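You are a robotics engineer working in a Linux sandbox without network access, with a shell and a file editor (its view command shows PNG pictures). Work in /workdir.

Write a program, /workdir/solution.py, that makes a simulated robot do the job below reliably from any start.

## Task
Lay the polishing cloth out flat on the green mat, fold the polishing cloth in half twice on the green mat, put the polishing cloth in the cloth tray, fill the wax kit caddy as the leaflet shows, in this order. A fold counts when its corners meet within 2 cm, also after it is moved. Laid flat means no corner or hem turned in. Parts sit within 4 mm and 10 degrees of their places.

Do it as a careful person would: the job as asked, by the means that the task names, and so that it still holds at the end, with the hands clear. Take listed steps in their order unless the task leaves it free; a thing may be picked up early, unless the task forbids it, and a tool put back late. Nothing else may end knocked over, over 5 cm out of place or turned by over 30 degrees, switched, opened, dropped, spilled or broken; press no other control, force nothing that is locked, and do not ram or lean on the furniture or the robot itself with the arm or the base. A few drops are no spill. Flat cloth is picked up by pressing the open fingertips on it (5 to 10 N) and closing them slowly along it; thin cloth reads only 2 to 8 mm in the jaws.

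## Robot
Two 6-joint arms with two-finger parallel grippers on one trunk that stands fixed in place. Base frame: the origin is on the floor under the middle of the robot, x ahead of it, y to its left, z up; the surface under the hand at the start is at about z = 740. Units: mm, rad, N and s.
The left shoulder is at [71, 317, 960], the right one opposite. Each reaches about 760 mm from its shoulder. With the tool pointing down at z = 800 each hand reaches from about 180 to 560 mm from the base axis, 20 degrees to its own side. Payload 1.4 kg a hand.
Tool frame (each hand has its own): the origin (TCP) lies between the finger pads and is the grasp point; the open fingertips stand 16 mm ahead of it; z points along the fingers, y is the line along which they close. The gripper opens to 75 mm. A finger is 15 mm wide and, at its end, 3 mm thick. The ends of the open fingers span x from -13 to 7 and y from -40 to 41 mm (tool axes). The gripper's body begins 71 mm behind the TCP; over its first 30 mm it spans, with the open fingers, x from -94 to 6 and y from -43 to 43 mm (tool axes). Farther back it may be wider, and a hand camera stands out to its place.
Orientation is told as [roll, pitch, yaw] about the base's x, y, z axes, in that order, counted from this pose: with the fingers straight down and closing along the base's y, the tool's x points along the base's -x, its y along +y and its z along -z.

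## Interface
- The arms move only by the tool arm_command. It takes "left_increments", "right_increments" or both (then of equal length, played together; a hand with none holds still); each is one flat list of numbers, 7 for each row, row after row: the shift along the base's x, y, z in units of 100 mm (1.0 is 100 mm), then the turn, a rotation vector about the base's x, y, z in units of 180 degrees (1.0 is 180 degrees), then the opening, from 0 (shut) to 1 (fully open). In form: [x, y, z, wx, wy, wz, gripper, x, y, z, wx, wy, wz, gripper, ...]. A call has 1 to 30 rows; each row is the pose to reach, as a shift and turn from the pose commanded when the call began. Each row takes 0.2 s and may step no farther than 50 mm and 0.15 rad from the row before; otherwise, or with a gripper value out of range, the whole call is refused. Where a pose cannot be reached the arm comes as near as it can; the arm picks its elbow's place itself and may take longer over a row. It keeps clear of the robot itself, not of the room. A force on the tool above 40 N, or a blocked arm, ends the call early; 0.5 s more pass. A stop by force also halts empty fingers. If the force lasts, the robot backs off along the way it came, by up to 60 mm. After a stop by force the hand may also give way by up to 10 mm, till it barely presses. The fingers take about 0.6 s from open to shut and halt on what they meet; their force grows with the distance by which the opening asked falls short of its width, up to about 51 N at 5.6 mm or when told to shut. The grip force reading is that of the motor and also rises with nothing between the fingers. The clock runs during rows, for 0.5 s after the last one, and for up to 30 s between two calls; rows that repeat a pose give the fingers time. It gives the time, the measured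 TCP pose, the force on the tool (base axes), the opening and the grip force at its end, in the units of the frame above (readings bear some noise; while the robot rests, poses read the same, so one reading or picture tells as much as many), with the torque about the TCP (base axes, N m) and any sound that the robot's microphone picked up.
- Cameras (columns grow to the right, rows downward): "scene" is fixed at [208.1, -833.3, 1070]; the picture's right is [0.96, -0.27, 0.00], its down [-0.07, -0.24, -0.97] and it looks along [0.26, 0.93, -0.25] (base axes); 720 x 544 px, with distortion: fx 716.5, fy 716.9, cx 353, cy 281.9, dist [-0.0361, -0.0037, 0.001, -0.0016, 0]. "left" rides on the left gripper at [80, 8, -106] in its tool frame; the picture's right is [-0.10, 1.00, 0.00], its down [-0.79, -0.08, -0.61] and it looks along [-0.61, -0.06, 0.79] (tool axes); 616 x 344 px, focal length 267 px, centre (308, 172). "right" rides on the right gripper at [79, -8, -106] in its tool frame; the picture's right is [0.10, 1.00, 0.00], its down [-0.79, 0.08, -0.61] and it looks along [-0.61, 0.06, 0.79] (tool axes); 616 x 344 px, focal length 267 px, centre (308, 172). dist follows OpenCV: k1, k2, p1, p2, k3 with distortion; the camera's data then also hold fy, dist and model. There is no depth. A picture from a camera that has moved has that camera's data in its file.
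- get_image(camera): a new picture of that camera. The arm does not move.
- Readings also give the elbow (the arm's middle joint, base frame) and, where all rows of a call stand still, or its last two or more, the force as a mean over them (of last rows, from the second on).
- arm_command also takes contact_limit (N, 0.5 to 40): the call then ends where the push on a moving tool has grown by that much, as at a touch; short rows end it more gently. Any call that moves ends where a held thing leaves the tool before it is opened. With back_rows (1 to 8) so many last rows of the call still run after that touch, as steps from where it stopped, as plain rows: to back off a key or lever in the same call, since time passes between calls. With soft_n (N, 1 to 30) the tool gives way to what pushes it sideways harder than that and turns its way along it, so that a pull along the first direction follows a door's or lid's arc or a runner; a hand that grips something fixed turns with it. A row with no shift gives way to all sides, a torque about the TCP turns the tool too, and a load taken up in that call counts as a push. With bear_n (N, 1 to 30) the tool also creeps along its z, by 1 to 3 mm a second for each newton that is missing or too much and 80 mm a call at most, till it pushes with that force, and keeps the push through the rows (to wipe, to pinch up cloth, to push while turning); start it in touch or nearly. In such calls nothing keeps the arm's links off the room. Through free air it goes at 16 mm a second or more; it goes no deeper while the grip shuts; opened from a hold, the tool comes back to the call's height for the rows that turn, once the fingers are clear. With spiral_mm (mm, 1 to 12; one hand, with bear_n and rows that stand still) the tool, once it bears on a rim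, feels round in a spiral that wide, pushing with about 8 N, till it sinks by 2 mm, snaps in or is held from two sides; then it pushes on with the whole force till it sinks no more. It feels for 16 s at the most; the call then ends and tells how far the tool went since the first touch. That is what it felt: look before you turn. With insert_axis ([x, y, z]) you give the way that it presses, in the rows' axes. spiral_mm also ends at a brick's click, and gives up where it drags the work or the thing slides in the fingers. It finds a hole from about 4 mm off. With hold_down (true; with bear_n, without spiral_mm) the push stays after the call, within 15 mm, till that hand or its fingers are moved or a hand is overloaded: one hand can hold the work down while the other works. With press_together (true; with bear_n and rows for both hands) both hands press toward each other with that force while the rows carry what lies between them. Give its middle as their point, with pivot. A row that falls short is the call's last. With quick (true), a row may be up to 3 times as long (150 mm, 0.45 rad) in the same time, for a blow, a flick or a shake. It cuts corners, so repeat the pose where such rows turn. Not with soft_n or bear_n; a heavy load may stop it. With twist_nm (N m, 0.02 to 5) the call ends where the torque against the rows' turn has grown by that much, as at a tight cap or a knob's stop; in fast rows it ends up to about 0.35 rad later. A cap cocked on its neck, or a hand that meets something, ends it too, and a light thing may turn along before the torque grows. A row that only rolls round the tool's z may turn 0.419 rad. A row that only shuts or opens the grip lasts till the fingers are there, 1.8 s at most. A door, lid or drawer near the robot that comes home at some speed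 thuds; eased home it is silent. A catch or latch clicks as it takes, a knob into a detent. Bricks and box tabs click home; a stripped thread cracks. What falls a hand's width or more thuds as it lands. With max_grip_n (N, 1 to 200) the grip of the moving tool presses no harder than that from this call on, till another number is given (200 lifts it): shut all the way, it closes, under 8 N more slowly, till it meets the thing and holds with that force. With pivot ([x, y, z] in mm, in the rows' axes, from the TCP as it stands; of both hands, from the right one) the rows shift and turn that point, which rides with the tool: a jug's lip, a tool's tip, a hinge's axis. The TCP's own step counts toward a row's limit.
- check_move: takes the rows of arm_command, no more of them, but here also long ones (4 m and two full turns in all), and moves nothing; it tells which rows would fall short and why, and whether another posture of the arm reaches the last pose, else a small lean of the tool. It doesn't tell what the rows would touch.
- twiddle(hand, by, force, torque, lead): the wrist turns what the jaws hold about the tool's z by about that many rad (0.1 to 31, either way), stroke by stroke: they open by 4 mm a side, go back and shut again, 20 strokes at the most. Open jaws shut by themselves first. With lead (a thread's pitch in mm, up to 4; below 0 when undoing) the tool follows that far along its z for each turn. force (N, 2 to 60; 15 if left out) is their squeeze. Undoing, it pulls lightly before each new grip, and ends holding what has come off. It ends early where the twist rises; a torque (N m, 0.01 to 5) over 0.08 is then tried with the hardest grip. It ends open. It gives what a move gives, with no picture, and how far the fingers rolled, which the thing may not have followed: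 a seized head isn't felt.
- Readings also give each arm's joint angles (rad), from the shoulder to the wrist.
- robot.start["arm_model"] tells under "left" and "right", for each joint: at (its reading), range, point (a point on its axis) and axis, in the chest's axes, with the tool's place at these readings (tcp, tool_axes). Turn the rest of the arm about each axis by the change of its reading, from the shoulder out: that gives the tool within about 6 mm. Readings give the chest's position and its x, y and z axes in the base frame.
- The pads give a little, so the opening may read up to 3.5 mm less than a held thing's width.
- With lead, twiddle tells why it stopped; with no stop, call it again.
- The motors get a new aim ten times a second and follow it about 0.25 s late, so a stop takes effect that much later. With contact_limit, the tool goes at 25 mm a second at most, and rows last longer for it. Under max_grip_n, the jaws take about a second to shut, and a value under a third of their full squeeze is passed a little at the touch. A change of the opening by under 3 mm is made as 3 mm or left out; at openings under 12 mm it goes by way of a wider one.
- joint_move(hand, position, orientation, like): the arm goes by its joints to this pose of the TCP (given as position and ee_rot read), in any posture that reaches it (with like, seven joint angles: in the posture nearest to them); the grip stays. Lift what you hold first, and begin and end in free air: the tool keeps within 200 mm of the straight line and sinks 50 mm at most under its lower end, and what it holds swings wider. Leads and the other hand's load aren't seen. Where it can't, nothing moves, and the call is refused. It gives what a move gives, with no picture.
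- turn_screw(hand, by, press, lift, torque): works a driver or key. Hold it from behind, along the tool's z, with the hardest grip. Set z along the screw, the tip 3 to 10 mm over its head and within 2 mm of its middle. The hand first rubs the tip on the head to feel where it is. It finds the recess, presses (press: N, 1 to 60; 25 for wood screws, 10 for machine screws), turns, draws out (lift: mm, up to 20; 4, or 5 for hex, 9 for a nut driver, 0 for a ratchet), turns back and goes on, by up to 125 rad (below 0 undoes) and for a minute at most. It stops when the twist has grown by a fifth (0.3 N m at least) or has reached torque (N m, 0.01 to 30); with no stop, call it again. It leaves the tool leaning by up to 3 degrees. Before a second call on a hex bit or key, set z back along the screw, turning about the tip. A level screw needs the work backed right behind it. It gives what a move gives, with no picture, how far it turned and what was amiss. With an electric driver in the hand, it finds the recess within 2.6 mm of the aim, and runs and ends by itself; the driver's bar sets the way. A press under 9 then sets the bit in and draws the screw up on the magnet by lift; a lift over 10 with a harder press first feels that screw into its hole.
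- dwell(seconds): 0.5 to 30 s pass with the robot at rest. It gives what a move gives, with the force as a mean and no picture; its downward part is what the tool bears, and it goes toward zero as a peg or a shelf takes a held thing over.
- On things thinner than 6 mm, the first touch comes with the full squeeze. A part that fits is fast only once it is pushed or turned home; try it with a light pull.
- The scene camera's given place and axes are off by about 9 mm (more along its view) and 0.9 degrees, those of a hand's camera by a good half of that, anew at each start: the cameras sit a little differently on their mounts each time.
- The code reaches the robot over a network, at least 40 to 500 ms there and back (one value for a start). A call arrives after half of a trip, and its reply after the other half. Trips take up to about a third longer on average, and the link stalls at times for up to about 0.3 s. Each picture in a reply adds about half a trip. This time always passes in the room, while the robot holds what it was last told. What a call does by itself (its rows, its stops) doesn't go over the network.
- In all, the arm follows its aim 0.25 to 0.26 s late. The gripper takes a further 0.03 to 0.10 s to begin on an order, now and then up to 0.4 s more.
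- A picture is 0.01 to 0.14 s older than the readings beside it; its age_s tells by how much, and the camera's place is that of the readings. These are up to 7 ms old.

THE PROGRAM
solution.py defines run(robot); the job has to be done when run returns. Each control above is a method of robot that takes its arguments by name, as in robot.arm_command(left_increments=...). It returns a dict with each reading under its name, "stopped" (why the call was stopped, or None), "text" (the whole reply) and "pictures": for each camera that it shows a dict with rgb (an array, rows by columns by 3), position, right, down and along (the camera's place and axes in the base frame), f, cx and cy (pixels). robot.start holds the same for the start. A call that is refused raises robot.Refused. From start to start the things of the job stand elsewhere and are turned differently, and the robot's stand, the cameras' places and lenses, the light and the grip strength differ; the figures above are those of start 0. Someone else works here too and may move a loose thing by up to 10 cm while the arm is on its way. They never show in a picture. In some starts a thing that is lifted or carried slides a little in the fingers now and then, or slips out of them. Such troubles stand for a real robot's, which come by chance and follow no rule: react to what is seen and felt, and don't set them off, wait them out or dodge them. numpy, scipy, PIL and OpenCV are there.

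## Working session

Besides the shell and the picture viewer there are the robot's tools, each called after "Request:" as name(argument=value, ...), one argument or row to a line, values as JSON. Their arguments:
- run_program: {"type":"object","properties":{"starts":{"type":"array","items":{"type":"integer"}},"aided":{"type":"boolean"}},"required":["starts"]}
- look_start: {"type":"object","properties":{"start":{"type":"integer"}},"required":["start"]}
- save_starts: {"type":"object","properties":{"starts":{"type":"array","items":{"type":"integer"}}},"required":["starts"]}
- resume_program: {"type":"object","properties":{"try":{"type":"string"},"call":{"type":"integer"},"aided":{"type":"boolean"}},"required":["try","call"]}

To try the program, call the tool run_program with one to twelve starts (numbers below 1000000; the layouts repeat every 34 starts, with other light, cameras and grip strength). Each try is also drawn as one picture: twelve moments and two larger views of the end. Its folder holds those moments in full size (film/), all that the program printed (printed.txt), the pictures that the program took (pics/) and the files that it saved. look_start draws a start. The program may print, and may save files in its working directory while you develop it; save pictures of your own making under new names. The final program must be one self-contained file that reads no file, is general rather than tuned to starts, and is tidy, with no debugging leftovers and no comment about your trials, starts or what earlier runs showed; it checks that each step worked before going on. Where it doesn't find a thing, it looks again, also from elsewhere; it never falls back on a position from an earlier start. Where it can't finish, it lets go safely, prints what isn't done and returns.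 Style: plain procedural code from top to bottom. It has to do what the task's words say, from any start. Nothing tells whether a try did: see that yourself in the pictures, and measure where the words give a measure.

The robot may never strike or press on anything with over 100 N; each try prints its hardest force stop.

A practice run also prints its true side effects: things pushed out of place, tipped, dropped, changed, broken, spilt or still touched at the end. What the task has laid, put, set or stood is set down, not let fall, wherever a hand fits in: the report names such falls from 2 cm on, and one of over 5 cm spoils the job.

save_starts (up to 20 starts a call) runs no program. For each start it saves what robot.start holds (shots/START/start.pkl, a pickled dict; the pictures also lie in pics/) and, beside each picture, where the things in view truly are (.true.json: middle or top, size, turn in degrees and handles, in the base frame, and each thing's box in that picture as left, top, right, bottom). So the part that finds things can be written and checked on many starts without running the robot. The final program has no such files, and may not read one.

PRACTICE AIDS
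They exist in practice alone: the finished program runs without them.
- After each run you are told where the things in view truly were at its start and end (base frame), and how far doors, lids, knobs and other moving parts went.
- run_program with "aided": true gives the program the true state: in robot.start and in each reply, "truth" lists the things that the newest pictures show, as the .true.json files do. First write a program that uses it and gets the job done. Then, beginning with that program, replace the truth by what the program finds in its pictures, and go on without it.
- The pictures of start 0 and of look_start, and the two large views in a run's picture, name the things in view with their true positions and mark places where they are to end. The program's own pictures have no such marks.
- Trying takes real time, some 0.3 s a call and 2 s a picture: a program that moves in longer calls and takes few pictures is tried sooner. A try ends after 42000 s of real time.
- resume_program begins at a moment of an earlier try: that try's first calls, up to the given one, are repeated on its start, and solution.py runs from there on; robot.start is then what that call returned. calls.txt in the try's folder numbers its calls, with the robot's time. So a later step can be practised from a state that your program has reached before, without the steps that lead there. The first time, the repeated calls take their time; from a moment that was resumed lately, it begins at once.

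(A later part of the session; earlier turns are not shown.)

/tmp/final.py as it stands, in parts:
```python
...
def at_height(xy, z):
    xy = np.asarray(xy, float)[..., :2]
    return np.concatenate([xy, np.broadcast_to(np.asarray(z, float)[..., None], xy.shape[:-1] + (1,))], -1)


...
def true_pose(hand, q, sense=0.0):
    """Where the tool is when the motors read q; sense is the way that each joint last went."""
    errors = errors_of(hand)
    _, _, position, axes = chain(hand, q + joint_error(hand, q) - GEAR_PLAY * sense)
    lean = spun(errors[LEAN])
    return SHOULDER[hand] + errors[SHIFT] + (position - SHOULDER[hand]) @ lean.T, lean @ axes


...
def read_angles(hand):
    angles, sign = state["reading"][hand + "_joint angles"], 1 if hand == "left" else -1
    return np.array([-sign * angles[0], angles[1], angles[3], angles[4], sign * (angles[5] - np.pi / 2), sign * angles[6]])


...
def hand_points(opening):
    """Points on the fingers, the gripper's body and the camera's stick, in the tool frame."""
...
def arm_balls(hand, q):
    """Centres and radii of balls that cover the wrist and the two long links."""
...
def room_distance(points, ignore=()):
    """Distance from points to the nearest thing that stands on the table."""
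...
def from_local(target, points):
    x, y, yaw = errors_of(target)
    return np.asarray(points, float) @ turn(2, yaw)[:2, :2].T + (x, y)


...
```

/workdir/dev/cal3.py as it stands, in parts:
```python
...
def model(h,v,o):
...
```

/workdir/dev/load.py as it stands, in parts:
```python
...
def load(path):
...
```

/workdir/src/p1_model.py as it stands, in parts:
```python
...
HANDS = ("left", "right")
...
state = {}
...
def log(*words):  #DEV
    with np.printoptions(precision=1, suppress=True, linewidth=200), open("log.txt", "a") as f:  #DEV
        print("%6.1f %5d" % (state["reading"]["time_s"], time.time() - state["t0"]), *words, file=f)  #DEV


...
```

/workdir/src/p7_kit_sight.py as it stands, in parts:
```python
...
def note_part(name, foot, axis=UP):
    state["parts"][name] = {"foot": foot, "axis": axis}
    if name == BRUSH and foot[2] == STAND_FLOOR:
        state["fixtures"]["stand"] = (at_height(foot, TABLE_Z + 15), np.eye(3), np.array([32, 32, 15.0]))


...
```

```bash
cd /workdir; cat src/p5_cloth.py
```

```text
# ---------------------------------------------------------------- pinching and laying the cloth

def pinch_options(hand, points, closing, changes, later=(), opening=RIDGE_OPENING, alone=False):
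    """Ways to gather a ridge round a point, with the jaws closing along a bearing or changed from it; the best first.

    later lists where the hand is to go with the cloth and by how much it is to turn it till then.
    """
    index, flip, tilt = combinations(np.arange(len(changes)), [0, np.pi], np.arange(-40, 43, 4) * DEG)
    change, point = changes[index], np.broadcast_to(points, (len(changes), 2))[index]
    yaw = closing + change + flip - np.pi / 2
    axes = tool_turn(yaw, tilt)
    places = at_height(point, MAT_Z + 2.5) - apply(axes, np.c_[5.5 * np.clip(tilt * 20, -1, 1), 0 * tilt, 0 * tilt + TIP_AHEAD])
    q = np.array([motor_angles(hand, places + rise * UP, axes) for rise in (0, 45)])
    cost = 0.7 * np.abs(tilt) + np.abs(change) * (opening > 0) + 0.15 * np.abs(q[0, :, 5])
    for xy, turning in later:
        cost += 1.5 / len(later) * np.maximum(np.abs(wrapped(yaw + turning - bearing(xy - SHOULDER[hand][:2]))) - 1.75, 0)
    usable = np.nonzero((slack(q).min(0) > 0.01) & (slack(q[0] + yielding(hand, q[0], -PINCH_PUSH * UP)) > -0.02))[0]
    gap = np.zeros(0)
    if len(usable):
        gap = clearance(hand, q[:, usable], opening + 8, ("arm",)).min(0)
        if OTHER[hand] in state["holding"] and not alone:
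            gap = np.minimum(gap, arms_gap(hand, q[:, usable], state["goal"][OTHER[hand]]).min(0))
    cost[usable] += np.maximum(25 - gap, 0) / 25
    return [{"cost": cost[k], "point": point[k], "place": places[k], "axes": axes[k], "opening": opening, "yaw": yaw[k], "tilt": tilt[k],
             "change": change[k],  #DEV
             "q": q[0, k], "fingers": point[k] + np.outer([-opening / 2, opening / 2], heading(closing + change[k]))}
            for k in sorted(usable[gap > 6], key=lambda k: cost[k])]


def leeway(degrees):
    return np.arange(-degrees, degrees + 1, 7.5) * DEG


def best_pair(options, count=40):
    """The best pinches for both hands that leave a gap between the arms, and their cost; or None."""
    left, right = (options[hand][:count] for hand in HANDS)
    if not left or not right:
        return None
    gap = arms_gap("left", np.array([plan["q"] for plan in left])[:, None], np.array([plan["q"] for plan in right]))
    cost = np.add.outer([plan["cost"] for plan in left], [plan["cost"] for plan in right]) + np.maximum(25 - gap, 0) / 25
    i, j = np.unravel_index(np.argmin(np.where(gap > 3, cost, np.inf)), cost.shape)
    return {"cost": cost[i, j], "plans": {"left": left[i], "right": right[j]}} if gap[i, j] > 3 else None


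def hover(hand, plan):
    return travel(hand, motor_angles(hand, plan["place"] + 40 * UP, plan["axes"]), plan["opening"])


def rows_over(hand, place, axes):
    """Rows to just above a place; fingertips that press first rise straight up, so as not to drag the cloth."""
    start, first = state["goal"][hand], np.zeros((0, 6))
    if state["push"][hand].any():
        position, held = goal_pose(hand)
        first = motor_angles(hand, position + np.outer([0, 7, 13], UP), held)
        start = first[-1]
    return np.vstack([first, line_rows(hand, start, place + 12 * UP, axes, 16)])


def press(plans, push, within=9.0):
    """Set the fingertips down on the cloth, and once more if they come to stand too far from their places."""
    for hand in sorted(plans, key=lambda name: name != near_hand()):
        plan = state["holding"][hand] = plans[hand]
        if length(goal_pose(hand)[0] - plan["place"]) > 45 and not hover(hand, plan):
            return False
    aims = {hand: plan["place"] for hand, plan in plans.items()}
    for _ in range(2):
        for _ in range(2):
            play({hand: rows_over(hand, aim, plans[hand]["axes"]) for hand, aim in aims.items()})
            astray = [hand for hand in aims if length(tool_pose(hand)[0] - goal_pose(hand)[0]) > 8]
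            if not astray:
                break
            log("ASTRAY", astray)  #DEV
            for hand in astray:
                command_afresh(hand)
        settle(aims, 1.5, 2)
        play({hand: motor_angles(hand, *straight(goal_pose(hand), (aim, plans[hand]["axes"]), 2)) for hand, aim in aims.items()},
             rest=2, push=push * np.array([0, 0.2, 0.6, 1]))
        misses = {hand: at_height(tool_pose(hand)[0] - plans[hand]["place"], 0) for hand in aims}
        aims = {hand: aims[hand] - 0.6 * miss for hand, miss in misses.items() if length(miss) > within}
        if not aims:
            break
    for hand in plans:  #DEV
        look(hand)["tag"] = "pinch"  #DEV
    return True


def gather(plans, push):
    """Close the pressing fingers slowly along the cloth, with a plan's shift if it has one. Gives the hands' last poses."""
    poses = {hand: (goal_pose(hand)[0] + plan.get("shift", 0), plan["axes"]) for hand, plan in plans.items()}
    for _ in range(3):
        counts = {hand: max(int(jaw_width(hand) / 3.9), 1) for hand in plans}
        if play({hand: motor_angles(hand, *straight(goal_pose(hand), poses[hand], count)) for hand, count in counts.items()},
                {hand: np.linspace(jaw_width(hand), 0, count + 1)[1:] for hand, count in counts.items()},
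                rest=3, push=push * (1 + 0.05 * (-1) ** np.arange(max(counts.values()) + 3))):
            break
    return poses


def pinch(plans, lift=25.0, within=9.0, push=PINCH_PUSH):
    return press(plans, push, within) and pick_up(plans, lift, push)


def pick_up(plans, lift, push=PINCH_PUSH):
    """Gather a ridge between the pressing fingers and lift it a little. Tells whether every hand holds cloth."""
    play({hand: motor_angles(hand, place + np.outer([0, 0.4, 1], lift * UP), axes) for hand, (place, axes) in gather(plans, push).items()})
    for hand in list(plans) * state.get("detail", 0):  #DEV
        look(hand)["tag"] = "lifted"  #DEV
    log("PINCHED", [(hand, jaw_width(hand), int(plan["change"] / DEG), int(plan["yaw"] / DEG), int(plan["tilt"] / DEG)) for hand, plan in plans.items()])  #DEV
    return holds()


def slide_pressing(shifts, push, opening=None):
    """Slide the pressing fingertips along the mat, making up for what friction holds them back; they may open meanwhile."""
    poses = {hand: goal_pose(hand) for hand in shifts}
    aims = {hand: poses[hand][0] + at_height(shift, 0) for hand, shift in shifts.items()}
    ends, count = dict(aims), 7 if opening else int(max(length(shift) for shift in shifts.values()) / 9) + 2
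    grips = opening and {hand: np.linspace(0, opening, count + 1)[1:] for hand in shifts}
    for _ in range(2):
        rows = {hand: motor_angles(hand, *straight(goal_pose(hand), (aim, poses[hand][1]), count)) for hand, aim in aims.items()}
        free = np.cumprod(np.all([(slack(q) > 0) & (clearance(hand, q, 10.0, ("arm",)) > -2) for hand, q in rows.items()], 0)) > 0
        if not free.all():  #DEV
            log("CUT", free)  #DEV
        drags = {hand: 0.4 * unit(shift) for hand, shift in shifts.items()}
        if not (free.any() and play({hand: q[free] for hand, q in rows.items()}, grips, 0, push, drags) and free.all()):
            break
        short = {hand: (end - tool_pose(hand)[0])[:2] for hand, end in ends.items()}
        aims, count = {hand: aim + at_height(np.clip(short[hand], -10, 10), 0) for hand, aim in aims.items()}, 2
        if opening or max(map(length, short.values())) < 4:
            break
    for hand in shifts:  #DEV
        look(hand)["tag"] = "slid"  #DEV


def ease_off():
    play({hand: read_angles(hand) for hand in state["holding"]}, rest=1, push=0.3 * BRUSH_PUSH)


def holds():
    return all(jaw_width(hand) > 0.6 for hand in state["holding"])


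def let_go(hands=HANDS, opening=40.0, ignore=()):
    """Open those of the hands that hold the cloth and draw them up."""
    hands = [hand for hand in hands if hand in state["holding"]]
    if not hands:
        return
    if any(state["grip"][hand] < opening for hand in hands):
        play({}, {hand: opening * np.array([0.3, 0.6, 1]) for hand in hands})
    for hand in hands * state.get("detail", 0):  #DEV
        look(hand)["tag"] = "opened"  #DEV
    carry({hand: [goal_pose(hand)[0] + 75 * UP] for hand in hands}, 20, ignore=ignore)
    for hand in hands:
        del state["holding"][hand]


def put_down():
    """Lower any cloth that the hands still hold onto the mat, and let go."""
    places = {hand: goal_pose(hand)[0] for hand in state["holding"] if state["grip"][hand] == 0}
    if any(place[2] > MAT_Z + 60 for place in places.values()):
        spots = {hand: from_local("mat", np.clip(to_local("mat", place), 40 - MAT_HALF, MAT_HALF - 40)) for hand, place in places.items()}
        carry({hand: [at_height(spot, places[hand][2]), at_height(spot, MAT_Z + 35)] for hand, spot in spots.items()}, 30)
    let_go()


def mat_way(angle):
    return heading(errors_of("mat")[2] + angle)


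def laying_stops(ends, axes, way, hang, drag, finish=((45, 30), (9, 26), (0, 5))):
    """The hands' points for laying a hanging cloth down along a way, shifted along it where reach demands.

    The lower hem touches down while gliding, so that it trails and does not roll under.
    """
    stops, shifts = [], []
    for behind, height in ((hang + drag, hang + 35), (hang + drag, hang + 10), (hang + drag / 2, hang - 13),
                           (hang / 2 + drag / 2, hang / 2 + 10), *finish):
        points = {hand: at_height(end - behind * way, MAT_Z + TIP_AHEAD + height) for hand, end in ends.items()}
        beyond = np.maximum(to_local("mat", np.array(list(points.values()))).max(0) - MAT_HALF - 5, 0)
        points = {hand: point - turn(2, errors_of("mat")[2]) @ at_height(beyond, 0) for hand, point in points.items()}
        shifts.append(within_reach(points, axes, way) or 0.0)
        stops.append({hand: point + shifts[-1] * at_height(way, 0) for hand, point in points.items()})
    log("shifts", shifts)  #DEV
    return stops


def lift_and_lay(stops, axes):
    """Lift the pinched cloth till it hangs free and lay it down through the stops. Tells whether it is still held."""
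    top = stops[0]
    rise = {hand: at_height(0.6 * goal_pose(hand)[0] + 0.4 * top[hand], 0.3 * goal_pose(hand)[0][2] + 0.7 * top[hand][2]) for hand in top}
    carry({hand: [rise[hand], top[hand]] for hand in top}, 30, axes)
    state.get("detail", 0) and cloth_truth("hanging")  #DEV
    laid = carry({hand: [stop[hand] for stop in stops[1:]] for hand in top}, 22, axes)
    cloth_truth("held")  #DEV
    for hand in list(top) * state.get("detail", 0):  #DEV
        look(hand)["tag"] = "held"  #DEV
    return laid and holds()


def brush(points, shifts):
    """Press the shut fingers of both hands on points of the cloth and slide them. Tells whether that was in reach."""
    options = {}
    for hand in HANDS:
        plans = pinch_options(hand, points[hand], 0.0, leeway(90)[::2], opening=0.0)
        if not plans:
            return False
        beyond = at_height(shifts[hand] + 5 * unit(shifts[hand]), 0)
        ends = motor_angles(hand, np.array([plan["place"] for plan in plans]) + beyond, np.array([plan["axes"] for plan in plans]))
        gaps = clearance(hand, ends, 8.0, ("arm",))
        options[hand] = sorted((dict(plan, cost=plan["cost"] + 2 * abs(plan["tilt"]) + max(25 - gap, 0) / 25) for plan, end, gap in zip(plans, ends, gaps)
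                                if slack(end) > 0.01 and gap > 10 and abs(plan["tilt"]) < 30 * DEG), key=lambda plan: plan["cost"])
    pair = best_pair(options)
    if pair is None:
        return False
    log("ACT brush", [to_local("mat", point) for point in points.values()], shifts, [(int(plan["yaw"] / DEG), int(plan["tilt"] / DEG)) for plan in pair["plans"].values()])  #DEV
    if press(pair["plans"], BRUSH_PUSH, 5.0):
        slide_pressing(shifts, BRUSH_PUSH)
        ease_off()
    let_go(opening=0.0)
    return True


# ---------------------------------------------------------------- spreading the cloth

def flaw(tip):
    """How unlike a true corner of the cloth a tip looks."""
    return max(0, tip["angle"] - 95 * DEG) / (12 * DEG) + max(0, 85 * DEG - tip["angle"]) / (30 * DEG) + min(tip["crooked"], 5) / 4


def later_turns(course, toward):
    return [(xy, facing - toward[name]) for name, (xy, facing) in course.items()]


def tail_options(hand, tip, course, deeper):
    """Ridges that lead into a gathered tip of the cloth.

    course tells, for each coming lay, where the hand is to go and to which bearing the cloth is to stretch from it.
    """
    toward = {"tail": bearing(-tip["out"])}
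    return [dict(plan, toward=toward) for plan in pinch_options(hand, tip["xy"] - (TIP_INSET + deeper) * tip["out"],
                                                                toward["tail"] + np.pi / 2, leeway(90), later_turns(course, toward))]


def corner_options(hand, tip, guide, course, deeper):
    """Ridges along the long hem, which leaves the corner more nearly along guide, with both fingertips just inside."""
    hem, edge = tip["sides"][np.argsort(-tip["sides"] @ guide)]
    inward = unit([edge - (edge @ hem) * hem, hem - (edge @ hem) * edge])
    closing, changes = bearing(inward[0]), leeway(90)
    toward = {"hem": bearing(hem), "diagonal": bearing(2 * hem + edge)}
    depths = (FLAP + deeper, EDGE + deeper) + RIDGE_OPENING / 2 * np.abs(heading(closing + changes) @ inward.T)
    plans = pinch_options(hand, tip["xy"] + depths @ np.linalg.inv(inward).T, closing, changes, later_turns(course, toward))
    return [dict(plan, toward=toward, lost=np.max((plan["fingers"] - tip["xy"]) @ np.array([hem, edge]).T, 0)) for plan in plans]


def take_tip(hand, tips, options):
    """Pinch the first of the tips that is in reach; after a miss look again and go further inside. Tells whether that worked."""
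    for deeper in (0.0, 5.0, 10.0):
        for tip in tips:
            plans = options(tip, deeper)
            if plans:
                break
        else:
            return False
        log("ACT take", hand, to_local("mat", tip["xy"]))  #DEV
        if pinch({hand: plans[0]}):
            return True
        let_go([hand])
        if not holds():
            return False
        tips = sorted(survey(hand, tip["xy"], 90, 300)[1], key=lambda other: 15 * flaw(other) + length(other["xy"] - tip["xy"]))
    return False


def course_of(name, middle, way, span):
    """For each hand its end of a span that lies across a way, and the bearing from there to the other hand."""
    line = across(way) * np.sign(way @ mat_way(0))
    return {hand: {name: (middle + sign * span / 2 * line, bearing(-sign * line))} for hand, sign in zip(HANDS, (1, -1))}


def lay(courses, way, hang, drag, **finish):
    """Hang the cloth from the hands, turn it as their courses tell, and lay it down along a way."""
    ends, axes = {}, {}
    for hand, course in courses.items():
        grip = state["holding"][hand]
        (ends[hand], turning), = later_turns(course, grip["toward"])
        axes[hand] = tool_turn(grip["yaw"] + turning)
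    log("LAY", [to_local("mat", end) for end in ends.values()])  #DEV
    return lift_and_lay(laying_stops(ends, axes, way, hang, drag, **finish), axes)


def near_x(least):
    """The mat's x nearest to the robot at which a hand can still pinch."""
    return max(least, 265 - errors_of("mat")[0])


def triangle_place(depth):
    """Where the middle of the fold is to lie, and the way to lay it, so that both hands reach peaks that deep behind it."""
    y = errors_of("mat")[1]
    way = mat_way(np.sign(y) * np.interp(abs(y), (50, 250), (0, 25 * DEG)))
    return from_local("mat", (near_x(-135), -np.sign(y) * np.interp(abs(y), (50, 250), (0, 85)))) + depth * way, way


def fetch_back(outline):
    """Drag the cloth, from wherever it lies, to the middle of the mat; that also brings out other tips."""
    point, middle = point_inside(outline, outline.mean(0), 28), errors_of("mat")[:2]
    for hand in sorted(HANDS, key=lambda name: length(point - SHOULDER[name][:2])):
        plans = pinch_options(hand, point, 0.0, leeway(90))
        if plans:
            log("ACT fetch", hand)  #DEV
            park(OTHER[hand])
            if pinch({hand: plans[0]}):
                carry({hand: at_height([point, middle, middle + 70 * unit(middle - point)], MAT_Z + np.array([170, 170, 30]))}, 25)
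            return


def diagonal_span(first, second):
    """How far apart hands that have pinched opposite corners at these points can hold them."""
    return min(length(first - second) + 20, DIAGONAL - 2 * TIP_INSET + 6)


def draw_out(outline, tips):
    """Drag the cloth by one tip after the other, till it hangs by a corner and trails the opposite one; take that too.

    Gives the length between the two hands, or None.
    """
    near = near_hand()
    far, side = OTHER[near], 1 if near == "left" else -1
    tail = from_local("mat", (near_x(-115), -side * np.interp(side * errors_of("mat")[1], (0, 150), (135, 165))))
    way = unit(from_local("mat", (110, side * 195)) - tail)
    end = tail + 425 * way
    course = {"tail": (end, bearing(-way))}
    tips = sorted(tips, key=lambda tip: 40 * flaw(tip) - length(tip["xy"] - outline.mean(0)))
    for least in (420, 385, 385, 385):
        park(far)
        if not take_tip(near, tips, lambda tip, deeper: tail_options(near, tip, course, deeper)):
            fetch_back(survey_cloth()[0])
            return None
        if not lay({near: course}, way, 425, 45):
            return None
        held = tool_pose(near)[0][:2]
        tips = sorted(survey(far, tail + 60 * way, 150, 320)[1], key=lambda tip: 10 * flaw(tip) - length(tip["xy"] - held))
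        log("TAIL", [int(length(tip["xy"] - held)) for tip in tips])  #DEV
        if tips and length(tips[0]["xy"] - held) > least:
            later = course_of("tail", *triangle_place(230), 410)[far]
            taken = take_tip(far, tips[:1], lambda tip, deeper: tail_options(far, tip, later, deeper))
            return diagonal_span(state["holding"][far]["point"], held) if taken else None
        let_go()
    return None


def diagonal_pinches(tips):
    """Pinches for both hands at tips that lie as far apart as only opposite corners can; or None."""
    courses = course_of("tail", *triangle_place(230), 410)
    for ends in itertools.permutations(tips, 2):
        line = ends[0]["xy"] - ends[1]["xy"]
        if length(line) > 425 and line[1] > 250:
            pair = best_pair({hand: tail_options(hand, tip, courses[hand], 0.0) for hand, tip in zip(HANDS, ends)})
            if pair:
                return pair["plans"]
    return None


def peaks_among(tips, middle, way):
    """The tips that can be the free corners of a cloth folded along a diagonal, the best first."""
    peaks = [tip for tip in tips if (middle - tip["xy"]) @ way > 85 and abs((tip["xy"] - middle) @ across(way)) < 170]
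    return sorted(peaks, key=lambda tip: 20 * flaw(tip) + (tip["xy"] - middle) @ way)


def take_peaks(middle, way, courses):
    """Take both free corners of the folded triangle, the upper one first. Gives the hand that has that one, or None."""
    spot = middle - 200 * way
    park(OTHER[near_hand()])
    outline, tips, views = survey(near_hand(), spot, 160, 300)
    peaks = sorted(peaks_among(tips, middle, way)[:2], key=lambda tip: -tip["xy"] @ across(way))
    guides = {"left": -across(way), "right": across(way)}
    if len(peaks) == 2:
        traces = [hem_trace(views, outline, tip, guides[hand]) for hand, tip in zip(HANDS, peaks)]
        log("TRACES", np.array(traces) * 1000)  #DEV
        upper = "right" if traces[1] > max(1.2 * traces[0], 0.08) else "left"
        peaks = [peaks[HANDS.index(upper)]]
    elif peaks:
        upper = "left" if (peaks[0]["xy"] - middle) @ across(way) > 0 else "right"
    else:
        return None
    lower = OTHER[upper]
    park(lower)
    if not take_tip(upper, peaks, lambda tip, deeper: corner_options(upper, tip, guides[upper], {"diagonal": courses[upper]["diagonal"]}, deeper)):
        return None
    grip = state["holding"][upper]
    depth = (middle - grip["point"]) @ way
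    over = [at_height(grip["point"] + share * depth * way - aside * guides[upper], MAT_Z + rise * depth)
            for share, rise, aside in ((0.25, 0.62, 0), (0.7, 0.97, 8), (1.25, 1.0, 15))]
    carry({upper: over}, 25, {upper: tool_turn(grip["yaw"] + 0.5 * wrapped(courses[upper]["diagonal"][1] - grip["toward"]["diagonal"]))})
    peaks = peaks_among(survey(lower, spot + 25 * way - 42 * guides[lower], 135, 300)[1], middle, way)
    return upper if take_tip(lower, peaks, lambda tip, deeper: corner_options(lower, tip, guides[lower], courses[lower], deeper)) else None


def nearest_hem():
    """The mat's x nearest to the robot at which the flat cloth may begin."""
    return max(225 - errors_of("mat")[0], 3 - MAT_HALF[0])


def hem_courses(span=LONG - 20):
    x = np.clip(nearest_hem(), -155, -130) + 79
    return course_of("hem", from_local("mat", (x, np.clip(-errors_of("mat")[1] / 10, -12, 12))), -mat_way(0), span)


def touching_down(hand, shift):
    """The posture with the fingertips on the mat below them, tilted as little as is needed for them to slide on by a shift."""
    place, axes = goal_pose(hand)
    tips, points = at_height(place + TIP_AHEAD * axes[:, 2], MAT_Z + 2.5), place + np.outer([0, 1], at_height(shift, 0))
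    options, costs = tilted_postures(hand, points, leaning(hand, points, axes))
    usable = np.isfinite(costs).all(0)
    if usable.any():
        axes = true_pose(hand, options[0, usable][np.argmin(np.abs(EXTRA_TILTS[usable]))])[1]
    return motor_angles(hand, tips - TIP_AHEAD * axes[:, 2], axes)


def lay_by_hem():
    """Lay the cloth toward the robot by the ends of a long hem, of which a flap hangs beyond the fingers.

    The hands back up as they come down, so that the flap falls outward. Then the fingers press and open,
    which undoes the ridge, and draw the hem and the cloth taut.
    """
    span, way = LONG + 4 - sum(grip["lost"][0] for grip in state["holding"].values()), -mat_way(0)
    state["detail"] = 1  #DEV
    if not lay(hem_courses(span), way, SHORT - 61, 70, finish=((0, 42), (4, 26), (26, 3))):
        return False
    play({hand: touching_down(hand, 76 * way) for hand in HANDS}, rest=2, push=BRUSH_PUSH * np.array([0.2, 0.6, 1]))
    outward = {"left": -across(way), "right": across(way)}
    slide_pressing({hand: 22 * way + 2 * outward[hand] for hand in HANDS}, BRUSH_PUSH, 44.0)
    slide_pressing({hand: 48 * way + 12 * outward[hand] for hand in HANDS}, BRUSH_PUSH)
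    ease_off()
    return True


def open_up(outline, tips, shortcut):
    """Find the corners of a crumpled cloth, and lay it down by a long hem. Tells whether that worked.

    Dragged by a corner the cloth trails the opposite one. Laid by these two it shows the other two as peaks,
    and laid by those it shows the first two again, now unfolded; one of each pair makes a long hem.
    With shortcut, opposite corners that already show are taken as they lie.
    """
    plans = shortcut and diagonal_pinches(tips)
    state["detail"] = 0  #DEV
    log("ACT open", bool(plans))  #DEV
    span = (pinch(plans) and diagonal_span(plans["left"]["point"], plans["right"]["point"])) if plans else draw_out(outline, tips)
    middle, way = triangle_place(230)
    if not (span and lay(course_of("tail", middle, way, span), way, 225, 70)):
        return False
    middle = (tool_pose("left")[0] + tool_pose("right")[0])[:2] / 2
    let_go()
    second = triangle_place(215)
    courses = {hand: {**course_of("diagonal", *second, 375)[hand], **hem_courses()[hand]} for hand in HANDS}
    free = take_peaks(middle, way, courses)
    if not free:
        return False
    span = 4 + length((LONG, SHORT) - sum(grip["lost"] for grip in state["holding"].values()))
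    if not lay(course_of("diagonal", *second, span), way, 215, 70):
        return False
    middle = (tool_pose("left")[0] + tool_pose("right")[0])[:2] / 2
    guide = across(way) * (1 if free == "right" else -1)
    let_go([free])
    spot = middle - 214 * way - 90 * guide
    peaks = [tip for tip in peaks_among(survey(free, spot + 30 * way, 130, 300)[1], middle, way) if (tip["xy"] - middle) @ guide < 0]
    return take_tip(free, peaks, lambda tip, deeper: corner_options(free, tip, guide, hem_courses()[free], deeper)) and lay_by_hem()


def corners_of(outline):
    """The outline's outermost points: near left, near right, far right and far left."""
    ahead = frame_of(outline)[1]
    return np.array([outline[np.argmax(outline @ (x * ahead + y * across(ahead)))] for x, y in ((-1, 1), (-1, -1), (1, -1), (1, 1))])


def lies_flat(outline, overhang):
    """Whether the outline has the whole cloth's size and four square corners, at most that far beyond the mat."""
    corners = corners_of(outline)
    sides, diagonals = length(np.roll(corners, -1, 0) - corners), length(corners[:2] - corners[2:])
    square = [tip["xy"] for tip in tips_of(outline) if tip["angle"] < 113 * DEG]
    log("CORNERS", to_local("mat", corners).round().astype(int).tolist(), "sides", sides.round(), diagonals.round(), "area %.3f" % share_of(outline), [int(tip["angle"] / DEG) for tip in tips_of(outline)])  #DEV
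    return (np.all(sides > (LONG - 16, SHORT - 13, LONG - 16, SHORT - 13)) and diagonals.min() > DIAGONAL - 19 and share_of(outline) > 0.955
            and all(any(length(xy - corner) < 15 for xy in square) for corner in corners)
            and np.all(np.abs(to_local("mat", corners)) < MAT_HALF + overhang))


def depth_of(outline):
    """The least depth of a nearly flat cloth from its near to its far hem."""
    middle, ahead = frame_of(outline)
    return min(length(border(outline, point, ahead) - border(outline, point, -ahead)) for point in middle + np.outer([-130, 0, 130], across(ahead)))


def pull_taut(outline):
    """Slide the near corners outward till the cloth is taut and on the mat; where there is no room for that, the far ones.

    Tells whether that was in reach.
    """
    corners, ahead = corners_of(outline), frame_of(outline)[1]
    local = to_local("mat", corners)
    missing = SHORT - np.minimum((corners[[3, 2]] - corners[:2]) @ ahead, depth_of(outline) + 8)
    room = local[:2, 0] - nearest_hem()
    aside = np.clip(0, -MAT_HALF[1] + 6 - local[:, 1].min(), MAT_HALF[1] - 6 - local[:, 1].max())
    if np.min(room - missing) > -4:
        way, ends, shifts = -1, corners[:2], np.minimum(missing + max(local[2:, 0].max() - MAT_HALF[0] + 8, 14), room + 3)
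    else:
        way, ends, shifts = 1, corners[[3, 2]], np.full(2, np.max(missing - room) + 8)
    spread = np.clip((LONG - length(ends[0] - ends[1])) / 2 + 6, 0, 20)
    return brush({hand: point_inside(outline, corner - 11 * way * ahead - 20 * sign * across(ahead), 10) for hand, corner, sign in zip(HANDS, ends, (1, -1))},
                 {hand: way * shift * ahead + (aside + sign * spread) * across(ahead) for hand, shift, sign in zip(HANDS, shifts, (1, -1))})
```

```bash
cd /workdir; sed -n 118,166p runs/037_start11/log.txt | grep -v "mat points" | cut -c1-175; echo; sed -n 126,166p runs/037_start2/log.txt | grep -v "mat points"| cut -c1-175
```

```text
 160.3   832 TRUTH survey [[133, 226, 17], [-24, -66, 1], [-3, -128, 7], [17, 13, 1]] open 0.31 top 36.0 sides [332.  66. 143. 243.] diag [379.  89.] spread 379.4
 160.3   832 SURVEY 2 right 2 [ -82.3 -103.1] [(-34, -161, 81, 4.5), (-78, 10, 129, 1.4), (-91, -90, 112, 1.8)]
 160.3   832 TAIL [393, 359, 273]
 160.3   832 ACT take right [ -34.2 -161. ]
 164.9   859   right 13 rows to [365.1 -39.9 801.5] off [-1.4 -1.7 -3.5] F [5.1, 4.2, -1.3] w 47.9  
 166.0   866   right 2 rows to [365.1 -39.9 773.5] off [ 0.8 -0.3  2.7] F [0.8, 0.0, 1.9] w 47.9  
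 166.9   873   settle [array([ 0. , -1.3,  0.2])]
 168.4   885   right 4 rows to [365.1 -39.9 761.5] off [-0.6 -0.7  0.5] F [-3.0, -3.0, 8.8] w 47.9  
 168.4   888   picture 22 right MB 280 
 172.4   927   right 15 rows to [365.1 -39.9 761.5] off [ 3.6 -0.7  1.5] F [-0.3, 0.5, 10.0] w 0.0  
 173.8   938   right 3 rows to [365.1 -39.9 786.5] off [-1.4 -2.7 -6. ] F [-0.3, -0.1, -1.8] w 0.0 stopped in row 3 (right hand): the held thing left the tool; the commanded p
 173.8   938   TEXT stopped in row 3 (right hand): the held thing left the tool; the commanded pose is now the measured one ['stopped in row 3 (right hand): the held thing lef
 173.8   938 PINCHED [('right', 0.0, 0, 82, 0)]
 175.4   951   right 3 rows to [363.9 -42.5 780.8] off [ 0.8 -0.1  0. ] F [-1.0, -0.6, -0.4] w 39.9  
 177.0   962   right 4 rows to [363.9 -42.5 855.8] off [-0.4 -0.2 -3.6] F [2.1, 2.2, -1.5] w 39.9  
 179.4   981   right 8 rows to [380.4  -6.  935.6] off [-1.1  0.3 -3.2] F [1.9, 3.0, -1.2] w 74.9  
 179.4   983   picture 23 right MB 280 
 179.4   987 TRUTH survey [[132, 225, 16], [-25, -66, 1], [-2, -132, 6], [17, 13, 1]] open 0.31 top 36.0 sides [331.  70. 146. 242.] diag [381.  89.] spread 381.5
 179.4   987 SURVEY 3 right 1 [ -34.3 -161. ] [(-38, -159, 81, 3.9)]
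 179.4   987 ACT take right [ -38.2 -159.5]
 183.0  1010   right 9 rows to [369.4 -35.2 801.5] off [-0.4  2.2  2.4] F [0.0, 0.7, 0.1] w 47.9  
 184.1  1019   right 2 rows to [369.4 -35.2 773.5] off [-1.2  1.7  2.5] F [0.8, 0.6, 1.2] w 47.9  
 185.0  1026   settle [array([-1.3, -0.7, -1.8])]
 185.9  1032   settle [array([-0.8, -0.2, -2. ])]
 187.4  1045   right 4 rows to [369.4 -35.2 761.5] off [1.4 1.6 0.2] F [-5.7, -5.4, 9.3] w 47.9  
 187.4  1047   picture 24 right MB 280 
 191.4  1085   right 15 rows to [369.4 -35.2 761.5] off [-3.4  3.3  1.2] F [0.4, 0.9, 10.9] w 7.3  
 192.7  1096   right 3 rows to [369.4 -35.2 786.5] off [-6.7 -1.1 -5.4] F [0.7, 0.2, -2.6] w 2.3  
 192.7  1096 PINCHED [('right', 2.3, 0, 70, 0)]
 192.7  1096 LAY [array([ 79.3, 191.6]), array([ 112.9, -185.4])]
 192.7  1096 shifts [0.0, 0.0, 0.0, 0.0, 0.0, 0.0, 0.0]
 192.7  1097 GAP 125
 197.1  1136   left 15 rows to [ 185.8  259.2 1019. ] off [-1.6 -0.1 -0.6] F [1.9, -2.6, 1.6] w 2.3  
 197.1  1136   right 15 rows to [ 214.1 -118.1 1019. ] off [ 0.6  3.9 -0.3] F [2.6, 4.0, 2.9] w 2.3  
 197.1  1136 GAP 151
 202.0  1179   left 19 rows to [480.  281.3 764. ] off [-33.9  -1.9  26.1] F [1.0, 0.0, 0.9] w 2.3 stopped in row 19 (left hand): the force on the tool passed its limit at 40 
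 202.0  1179   right 19 rows to [508.2 -96.1 764. ] off [-33.2  -1.6  20. ] F [4.4, 2.0, -1.2] w 2.3 stopped in row 19 (left hand): the force on the tool passed its limit at 4
 202.0  1179   TEXT stopped in row 19 (left hand): the force on the tool passed its limit at 40 N (the readings are from after the stop); the commanded pose is now the measure
 202.0  1182 TRUTH held [[40, 216, 43], [-120, -69, 1], [98, -183, 21], [-90, 1, 13]] open 0.48 top 60.0 sides [330. 247. 263. 253.] diag [404.  77.] spread 403.8
 203.7  1193   left 3 rows to [446.2 279.8 790. ] off [0. 0. 0.] F [1.8, -0.3, -0.5] w 40.3  
 203.7  1193   right 3 rows to [475.6 -99.1 783.8] off [-0.3  0.1 -0. ] F [0.8, 0.8, -2.3] w 40.3  
 203.7  1193 GAP 156
 205.3  1202   left 4 rows to [446.2 279.8 865. ] off [-2.5 -1.2 -3.3] F [-1.1, 0.4, -3.0] w 40.3  
 205.3  1202   right 4 rows to [475.6 -99.1 858.8] off [0.1 0.9 2.2] F [-0.6, -0.5, -1.4] w 40.3  
 205.3  1202 DONE open_up False
 210.0  1213   right 20 rows to [ 231.6 -483.8 1059.4] off [1.2 3.2 6.7] F [3.1, -2.0, 3.8] w 40.3  
 212.4  1218   left 7 rows to [ 357.5   96.  1053.1] off [-1.1  1.1 -1.5] F [-3.9, 2.6, -4.1] w 74.9  
 212.4  1220   picture 25 left MB 280 

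 157.4   765   picture 22 right MB 285 
 161.2   800   right 15 rows to [280.8  50.2 761.6] off [-2.8 -0.6  0.2] F [0.8, -1.9, 9.0] w 0.3  
 163.0   813   right 3 rows to [280.8  50.2 786.6] off [-3.  -2.6 -8.4] F [0.7, -0.6, -0.1] w 0.0 stopped in row 3 (right hand): the held thing left the tool; the commanded po
 163.0   813   TEXT stopped in row 3 (right hand): the held thing left the tool; the commanded pose is now the measured one ['stopped in row 3 (right hand): the held thing lef
 163.0   813 PINCHED [('right', 0.0, 0, 52, 0)]
 164.4   824   right 3 rows to [278.1  47.6 778.5] off [0. 0. 0.] F [0.7, 1.0, 0.4] w 39.9  
 165.9   833   right 4 rows to [277.9  47.4 853.6] off [-0.8 -1.5 -4.5] F [0.0, 0.8, -2.7] w 39.9  
 168.6   851   right 10 rows to [279.9  20.6 920. ] off [-0.1 -0.5 -4. ] F [-1.3, -1.5, -2.0] w 74.9  
 168.6   853   picture 23 right MB 285 
 170.6   865   right 5 rows to [317.3  86.7 912.6] off [ 0.9 -0.4  3.7] F [-8.0, -6.0, -1.0] w 74.9  
 170.6   866   picture 24 right MB 285 
 170.6   870 TRUTH survey [[44, -22, 1], [-71, -125, 5], [27, -35, 15], [117, 229, 0]] open 0.47 top 34.0 sides [154. 133. 279. 261.] diag [ 26. 401.] spread 400.9
 170.6   870 SURVEY 3 right 2 [ -66.9 -124.9] [(-70, -124, 85, 1.6)]
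 170.6   870 ACT take right [ -69.8 -124. ]
 175.4   897   right 15 rows to [279.8  56.2 801.5] off [-0.9 -4.6 -8.3] F [2.1, 2.1, -1.0] w 47.9  
 176.5   905   right 2 rows to [279.8  56.2 773.5] off [1.7 0.2 4.7] F [0.1, 1.5, 0.8] w 47.9  
 177.3   910   settle [array([-2.5, -4.4, -5.3])]
 178.2   916   settle [array([1.9, 2.6, 2. ])]
 179.6   928   right 4 rows to [279.8  56.2 761.5] off [ 0.8 -0.6 -0.2] F [1.6, 0.8, 8.1] w 47.9  
 179.6   930   picture 25 right MB 285 
 183.4   962   right 15 rows to [279.7  56.  761.6] off [-2.4  0.9 -0. ] F [2.5, 4.7, 9.6] w 2.3  
 184.7   972   right 3 rows to [279.7  56.  786.6] off [-2.5  0.9 -4.2] F [0.6, 1.4, -2.6] w 2.3  
 184.7   972 PINCHED [('right', 2.3, 0, 54, 0)]
 184.7   972 LAY [array([118.9, 188.5]), array([ 200.8, -173.7])]
 184.7   973 shifts [np.float64(20.0), 0.0, 0.0, 0.0, 0.0, 0.0, 0.0]
 184.7   973 GAP 106
 188.8  1006   right 14 rows to [ 262.2  -82.6 1019. ] off [ 1.2  2.4 -0.7] F [2.4, 5.3, 1.8] w 2.3  
 188.8  1006   left 14 rows to [ 180.   279.5 1019. ] off [0.8 0.6 1.4] F [1.0, -4.1, -1.9] w 2.3  
 188.8  1006 GAP 135
 193.9  1047   right 19 rows to [514.6 -21.6 764. ] off [-1.1  3.5  6.3] F [9.5, 7.7, -2.0] w 2.3 stopped in row 19 (left hand): the arm was blocked (forearm on something outs
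 193.9  1047   left 19 rows to [432.4 340.4 764. ] off [ 5.4 -2.7 11.4] F [0.3, -0.1, 0.5] w 2.3 stopped in row 19 (left hand): the arm was blocked (forearm on something outsi
 193.9  1047   TEXT stopped in row 19 (left hand): the arm was blocked (forearm on something outside); the commanded pose is now the measured one ['the left forearm leant on s
 193.9  1049 TRUTH held [[-72, -9, 2], [190, -199, 27], [-38, -59, 1], [81, 226, 7]] open 0.51 top 28.0 sides [325. 269. 309. 280.] diag [ 60. 439.] spread 439.2
 205.1  1123   right 3 rows to [514.  -19.1 770. ] off [-0.1  0.5 -0.2] F [6.7, 5.4, -0.7] w 40.3  
 205.1  1123   left 3 rows to [437.5 338.6 775.1] off [-1.1  0.6 -0.9] F [2.7, 0.8, 0.0] w 40.6  
 205.1  1123 GAP 134
 206.7  1134   right 4 rows to [514.  -19.1 845. ] off [ 4.3  3.5 15.7] F [-10.1, -7.2, -1.4] w 40.3  
 206.7  1134   left 4 rows to [437.5 338.6 850.1] off [-3.  -0.1 -5. ] F [0.1, 0.1, -1.8] w 40.6  
 206.7  1134 DONE open_up False
```

```bash
cd /workdir/dev; cat > t32.py <<'EOF'
# least modelled gaps to the kit/tray/leaflet at the ends of calls during the cloth work
from load import *
import re
S.log=lambda *a:None
for s in sys.argv[2:]:
    name=f'{sys.argv[1]}_start{s}'; d=pickle.load(open(f'/workdir/runs/{name}/views.pkl','rb')); state.clear(); state.update(d); state['load']={}
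    txt=open(f'/workdir/runs/{name}/log.txt').read().split('\n')
    end=[float(l.split()[0]) for l in txt if 'STOWED' in l or 'GIVEUP' in l]; end=end[0] if end else 1e9
    state['parts']={}; state['seated']=[]
    for l in txt[:90]:
        m=re.search(r"part ([a-z ]+) \[\((0\.\d+), \[(.*?), (.*?)\], (\d+)",l)
        if m and float(m.group(2))>.45: note_part(m.group(1),at_height(from_local('mat',(float(m.group(3)),float(m.group(4)))),float(m.group(5))))
    out=[]
    for aims,r,opt in d['calls']:
        if not 55<r['time_s']<end: continue
        for hand in HANDS:
            state['reading']=r; q=read_angles(hand); model=hand_points(r[hand+'_grip_width']); p,a=true_pose(hand,q); pts=p+model@a.T; c,rad=arm_balls(hand,q)
            for n in list(state['parts'])+list(state['fixtures']):
                ig=[k for k in list(state['parts'])+list(state['fixtures']) if k!=n]
                g1,g2=room_distance(pts,ig).min(),(room_distance(c,ig)-rad)
                if min(g1,g2.min())<16: out.append((int(r['time_s']),hand[0],n[:9],int(g1),int(g2.min()),int(g2.argmin())))
    print(s,[o for k,o in enumerate(out) if k==0 or o[1:]!=out[k-1][1:]][:22])
EOF
python3 t32.py 037 11 2 6 15 32 18 28 26 19 22 20
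```

```text
11 [(93, 'l', 'glass rin', 10, 40, 0), (93, 'l', 'glass rin', 8, 33, 0), (100, 'l', 'glass rin', 9, 33, 0), (110, 'l', 'glass rin', 7, 32, 0), (150, 'l', 'glass rin', 11, 41, 0), (151, 'l', 'glass rin', 10, 34, 0), (158, 'l', 'glass rin', 8, 33, 0), (164, 'l', 'glass rin', 7, 32, 0), (753, 'r', 'tray', 9, 76, 0), (755, 'r', 'tray', 1, 77, 0)]
2 [(237, 'r', 'leaflet', 14, 98, 0), (730, 'r', 'leaflet', 14, 49, 0), (762, 'r', 'leaflet', 13, 48, 0), (764, 'r', 'leaflet', 12, 48, 0)]
6 [(122, 'r', 'tray', 13, 105, 0), (123, 'r', 'tray', 4, 86, 0), (126, 'r', 'tray', 3, 86, 0), (128, 'r', 'tray', -1, 87, 0), (178, 'r', 'tray', 15, 105, 0), (179, 'r', 'tray', 3, 85, 0), (189, 'r', 'tray', 2, 84, 0), (197, 'r', 'tray', 3, 85, 0), (199, 'r', 'tray', 2, 84, 0), (214, 'r', 'tray', 3, 85, 0), (581, 'r', 'tray', 15, 105, 0), (586, 'r', 'tray', 8, 103, 0), (635, 'r', 'tray', 12, 104, 0), (635, 'r', 'tray', 2, 84, 0), (638, 'r', 'tray', 1, 83, 0)]
15 [(295, 'l', 'polish bo', 0, 69, 0), (297, 'l', 'polish bo', 5, 73, 0), (664, 'r', 'tray', 12, 75, 0), (666, 'r', 'tray', 3, 76, 0)]
32 [(159, 'r', 'tray', 15, 84, 0), (161, 'r', 'tray', 6, 83, 0), (208, 'r', 'tray', 15, 87, 0), (211, 'r', 'tray', 5, 84, 0), (256, 'r', 'tray', 15, 82, 0), (269, 'r', 'tray', 14, 82, 0), (279, 'r', 'tray', 13, 78, 0), (281, 'r', 'tray', 13, 81, 0), (622, 'r', 'tray', 14, 68, 1), (637, 'r', 'tray', 9, 57, 0), (639, 'r', 'tray', 2, 58, 0)]
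18 [(106, 'r', 'tray', 14, 108, 0), (112, 'r', 'tray', 15, 108, 0), (116, 'r', 'tray', 10, 105, 0), (152, 'r', 'tray', 4, 86, 0), (159, 'r', 'tray', 4, 87, 0), (161, 'r', 'tray', 5, 87, 0), (168, 'r', 'tray', 5, 88, 0), (173, 'r', 'tray', 5, 87, 0), (184, 'l', 'car wax t', 15, 84, 0), (186, 'l', 'car wax t', 15, 85, 0), (285, 'l', 'polish bo', 15, 122, 1), (291, 'l', 'polish bo', 15, 116, 1), (444, 'r', 'tray', 10, 108, 0), (504, 'r', 'tray', 8, 92, 0), (510, 'r', 'tray', 9, 93, 0), (512, 'r', 'tray', 8, 92, 0), (535, 'l', 'car wax t', 8, 81, 0), (547, 'l', 'car wax t', 9, 82, 0)]
28 [(212, 'r', 'tray', 11, 88, 0), (214, 'r', 'tray', 10, 89, 0), (414, 'l', 'tire gel ', 13, 60, 0), (417, 'l', 'tire gel ', 10, 58, 0), (612, 'r', 'tray', 7, 63, 0), (620, 'r', 'tray', 4, 65, 0)]
26 [(149, 'r', 'tray', 11, 92, 0), (156, 'r', 'tray', 10, 91, 0), (168, 'r', 'tray', 10, 92, 0), (174, 'r', 'tray', 9, 91, 0), (183, 'r', 'tray', 13, 88, 0), (186, 'r', 'tray', 14, 89, 0), (626, 'r', 'tray', 13, 81, 0), (628, 'r', 'tray', 4, 81, 0)]
19 [(288, 'l', 'waxing pa', 15, 57, 0), (295, 'l', 'waxing pa', 14, 56, 0), (299, 'l', 'tire gel ', 5, 48, 0)]
22 [(104, 'l', 'caddy', 8, 85, 0), (176, 'l', 'tire gel ', 15, 58, 0), (178, 'l', 'tire gel ', 14, 56, 0), (410, 'l', 'caddy', 8, 85, 0), (482, 'l', 'tire gel ', 13, 64, 0), (484, 'l', 'tire gel ', 13, 63, 0)]
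20 [(190, 'r', 'tray', 9, 88, 0), (193, 'r', 'tray', 8, 86, 0), (495, 'l', 'polish bo', 15, 118, 1), (621, 'r', 'tray', 10, 87, 0), (628, 'r', 'tray', 10, 88, 0), (1053, 'r', 'tray', 12, 87, 0), (1061, 'r', 'tray', 8, 88, 0)]
```

```bash
cd /workdir; sed -n 30,75p runs/037_start2/log.txt | grep -E "part |solid|MISSING" | cut -c1-170; python3 - <<'EOF'
import json
for s in (2,11):
    t=json.load(open([f for f in __import__('glob').glob(f'/workdir/shots/{s}/pics/*scene*.true.json')][0]))
    t=t if isinstance(t,list) else t.get('things',t)
    print(s,[(k['name'],k.get('centre'),k.get('size')) for k in t])
EOF
ls runs/037_start2; grep -n "^ *1[0-9][0-9] \|193\.\|188\." runs/037_start2/calls.txt | sed -n 1,3p | cut -c1-200
```

```text
  27.1    61    solid ['white', 'grey'] [331.2 -66.2] yaw -2.6 match 0.75 area 4.13
  31.8    71    solid ['blue'] [  -0.2 -356.6] yaw -0.2 match 1.12 area 1.88
  43.6   100    part polish bottle [(0.85, [42.0, 255.0], 740, 1.0), (0.0, [47.0, 56.0], 740, 1.0), (-0.28, [-152.0, 431.0], 740, 1.0)]
  43.6   100    part glass rinse bottle [(0.79, [-24.0, 327.0], 740, 1.0)]
  43.6   100    part detailing brush [(0.77, [240.0, 243.0], 744, 1.0)]
  43.6   100    part car wax tin [(0.91, [-99.0, 260.0], 740, 1.0), (0.47, [20.0, 509.0], 740, 1.0), (-0.27, [13.0, 466.0], 740, 1.0)]
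  43.6   100    part tire gel bottle [(0.82, [-9.0, 450.0], 740, 1.0), (0.3, [221.0, 706.0], 740, 1.0), (-0.28, [329.0, 716.0], 740, 1.0)]
  43.6   100    part waxing pad [(0.65, [-135.0, 367.0], 740, 1.0)]
  43.6   100    part buffing pad [(0.89, [-88.0, 458.0], 740, 1.0), (0.24, [-205.0, -62.0], 740, 1.0)]
  43.6   100    solid ['brown'] [178.5 413. ] yaw 24.1 match 1.00 area 2.39
  43.6   100 MISSING []
2 [('polishing cloth', [360.0, 182.0, 764.0], None), ('green mat', None, [420.0, 360.0]), ('tray', None, [220.0, 250.0]), ('wax kit caddy', [515.0, 562.0, 755.0], [230.0, 132.0, 30.0]), ('polish bottle', [380.0, 406.0, 797.0], [42.0, 42.0, 115.0]), ('glass rinse bottle', [315.0, 476.0, 795.0], [38.0, 38.0, 110.0]), ('tire gel bottle', [331.0, 599.0, 790.0], [34.0, 34.0, 100.0]), ('detailing brush', [576.0, 393.0, 806.0], [26.0, 26.0, 125.0]), ('car wax tin', [240.0, 410.0, 763.0], [56.0, 56.0, 46.0]), ('buffing pad', [251.0, 607.0, 767.0], [46.0, 46.0, 55.0]), ('waxing pad', [205.0, 516.0, 767.0], [46.0, 46.0, 55.0]), ('cloth tray', [340.0, -205.0, 754.0], [226.0, 256.0, 28.0]), ('leaflet', [665.0, 89.0, 873.0], [420.0, 193.0, 265.0])]
11 [('polishing cloth', [399.0, 140.0, 761.0], None), ('green mat', None, [420.0, 360.0]), ('tray', None, [220.0, 250.0]), ('wax kit caddy', [564.0, 542.0, 755.0], [230.0, 132.0, 30.0]), ('polish bottle', [287.0, 448.0, 797.0], [42.0, 42.0, 115.0]), ('glass rinse bottle', [485.0, 368.0, 795.0], [38.0, 38.0, 110.0]), ('tire gel bottle', [326.0, 585.0, 790.0], [34.0, 34.0, 100.0]), ('detailing brush', [624.0, 311.0, 806.0], [26.0, 26.0, 125.0]), ('car wax tin', [255.0, 365.0, 763.0], [56.0, 56.0, 46.0]), ('buffing pad', [357.0, 509.0, 767.0], [46.0, 46.0, 55.0]), ('waxing pad', [397.0, 376.0, 767.0], [46.0, 46.0, 55.0]), ('cloth tray', [390.0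, -255.0, 754.0], [226.0, 256.0, 28.0]), ('drying block', [624.0, 311.0, 755.0], [50.0, 50.0, 30.0])]
calls.txt
film
film.png
log.txt
pics
printed.txt
solution.py
views.pkl
92:92 188.8 s arm_command
93:93 193.9 s arm_command
100:100 216.3 s arm_command
```

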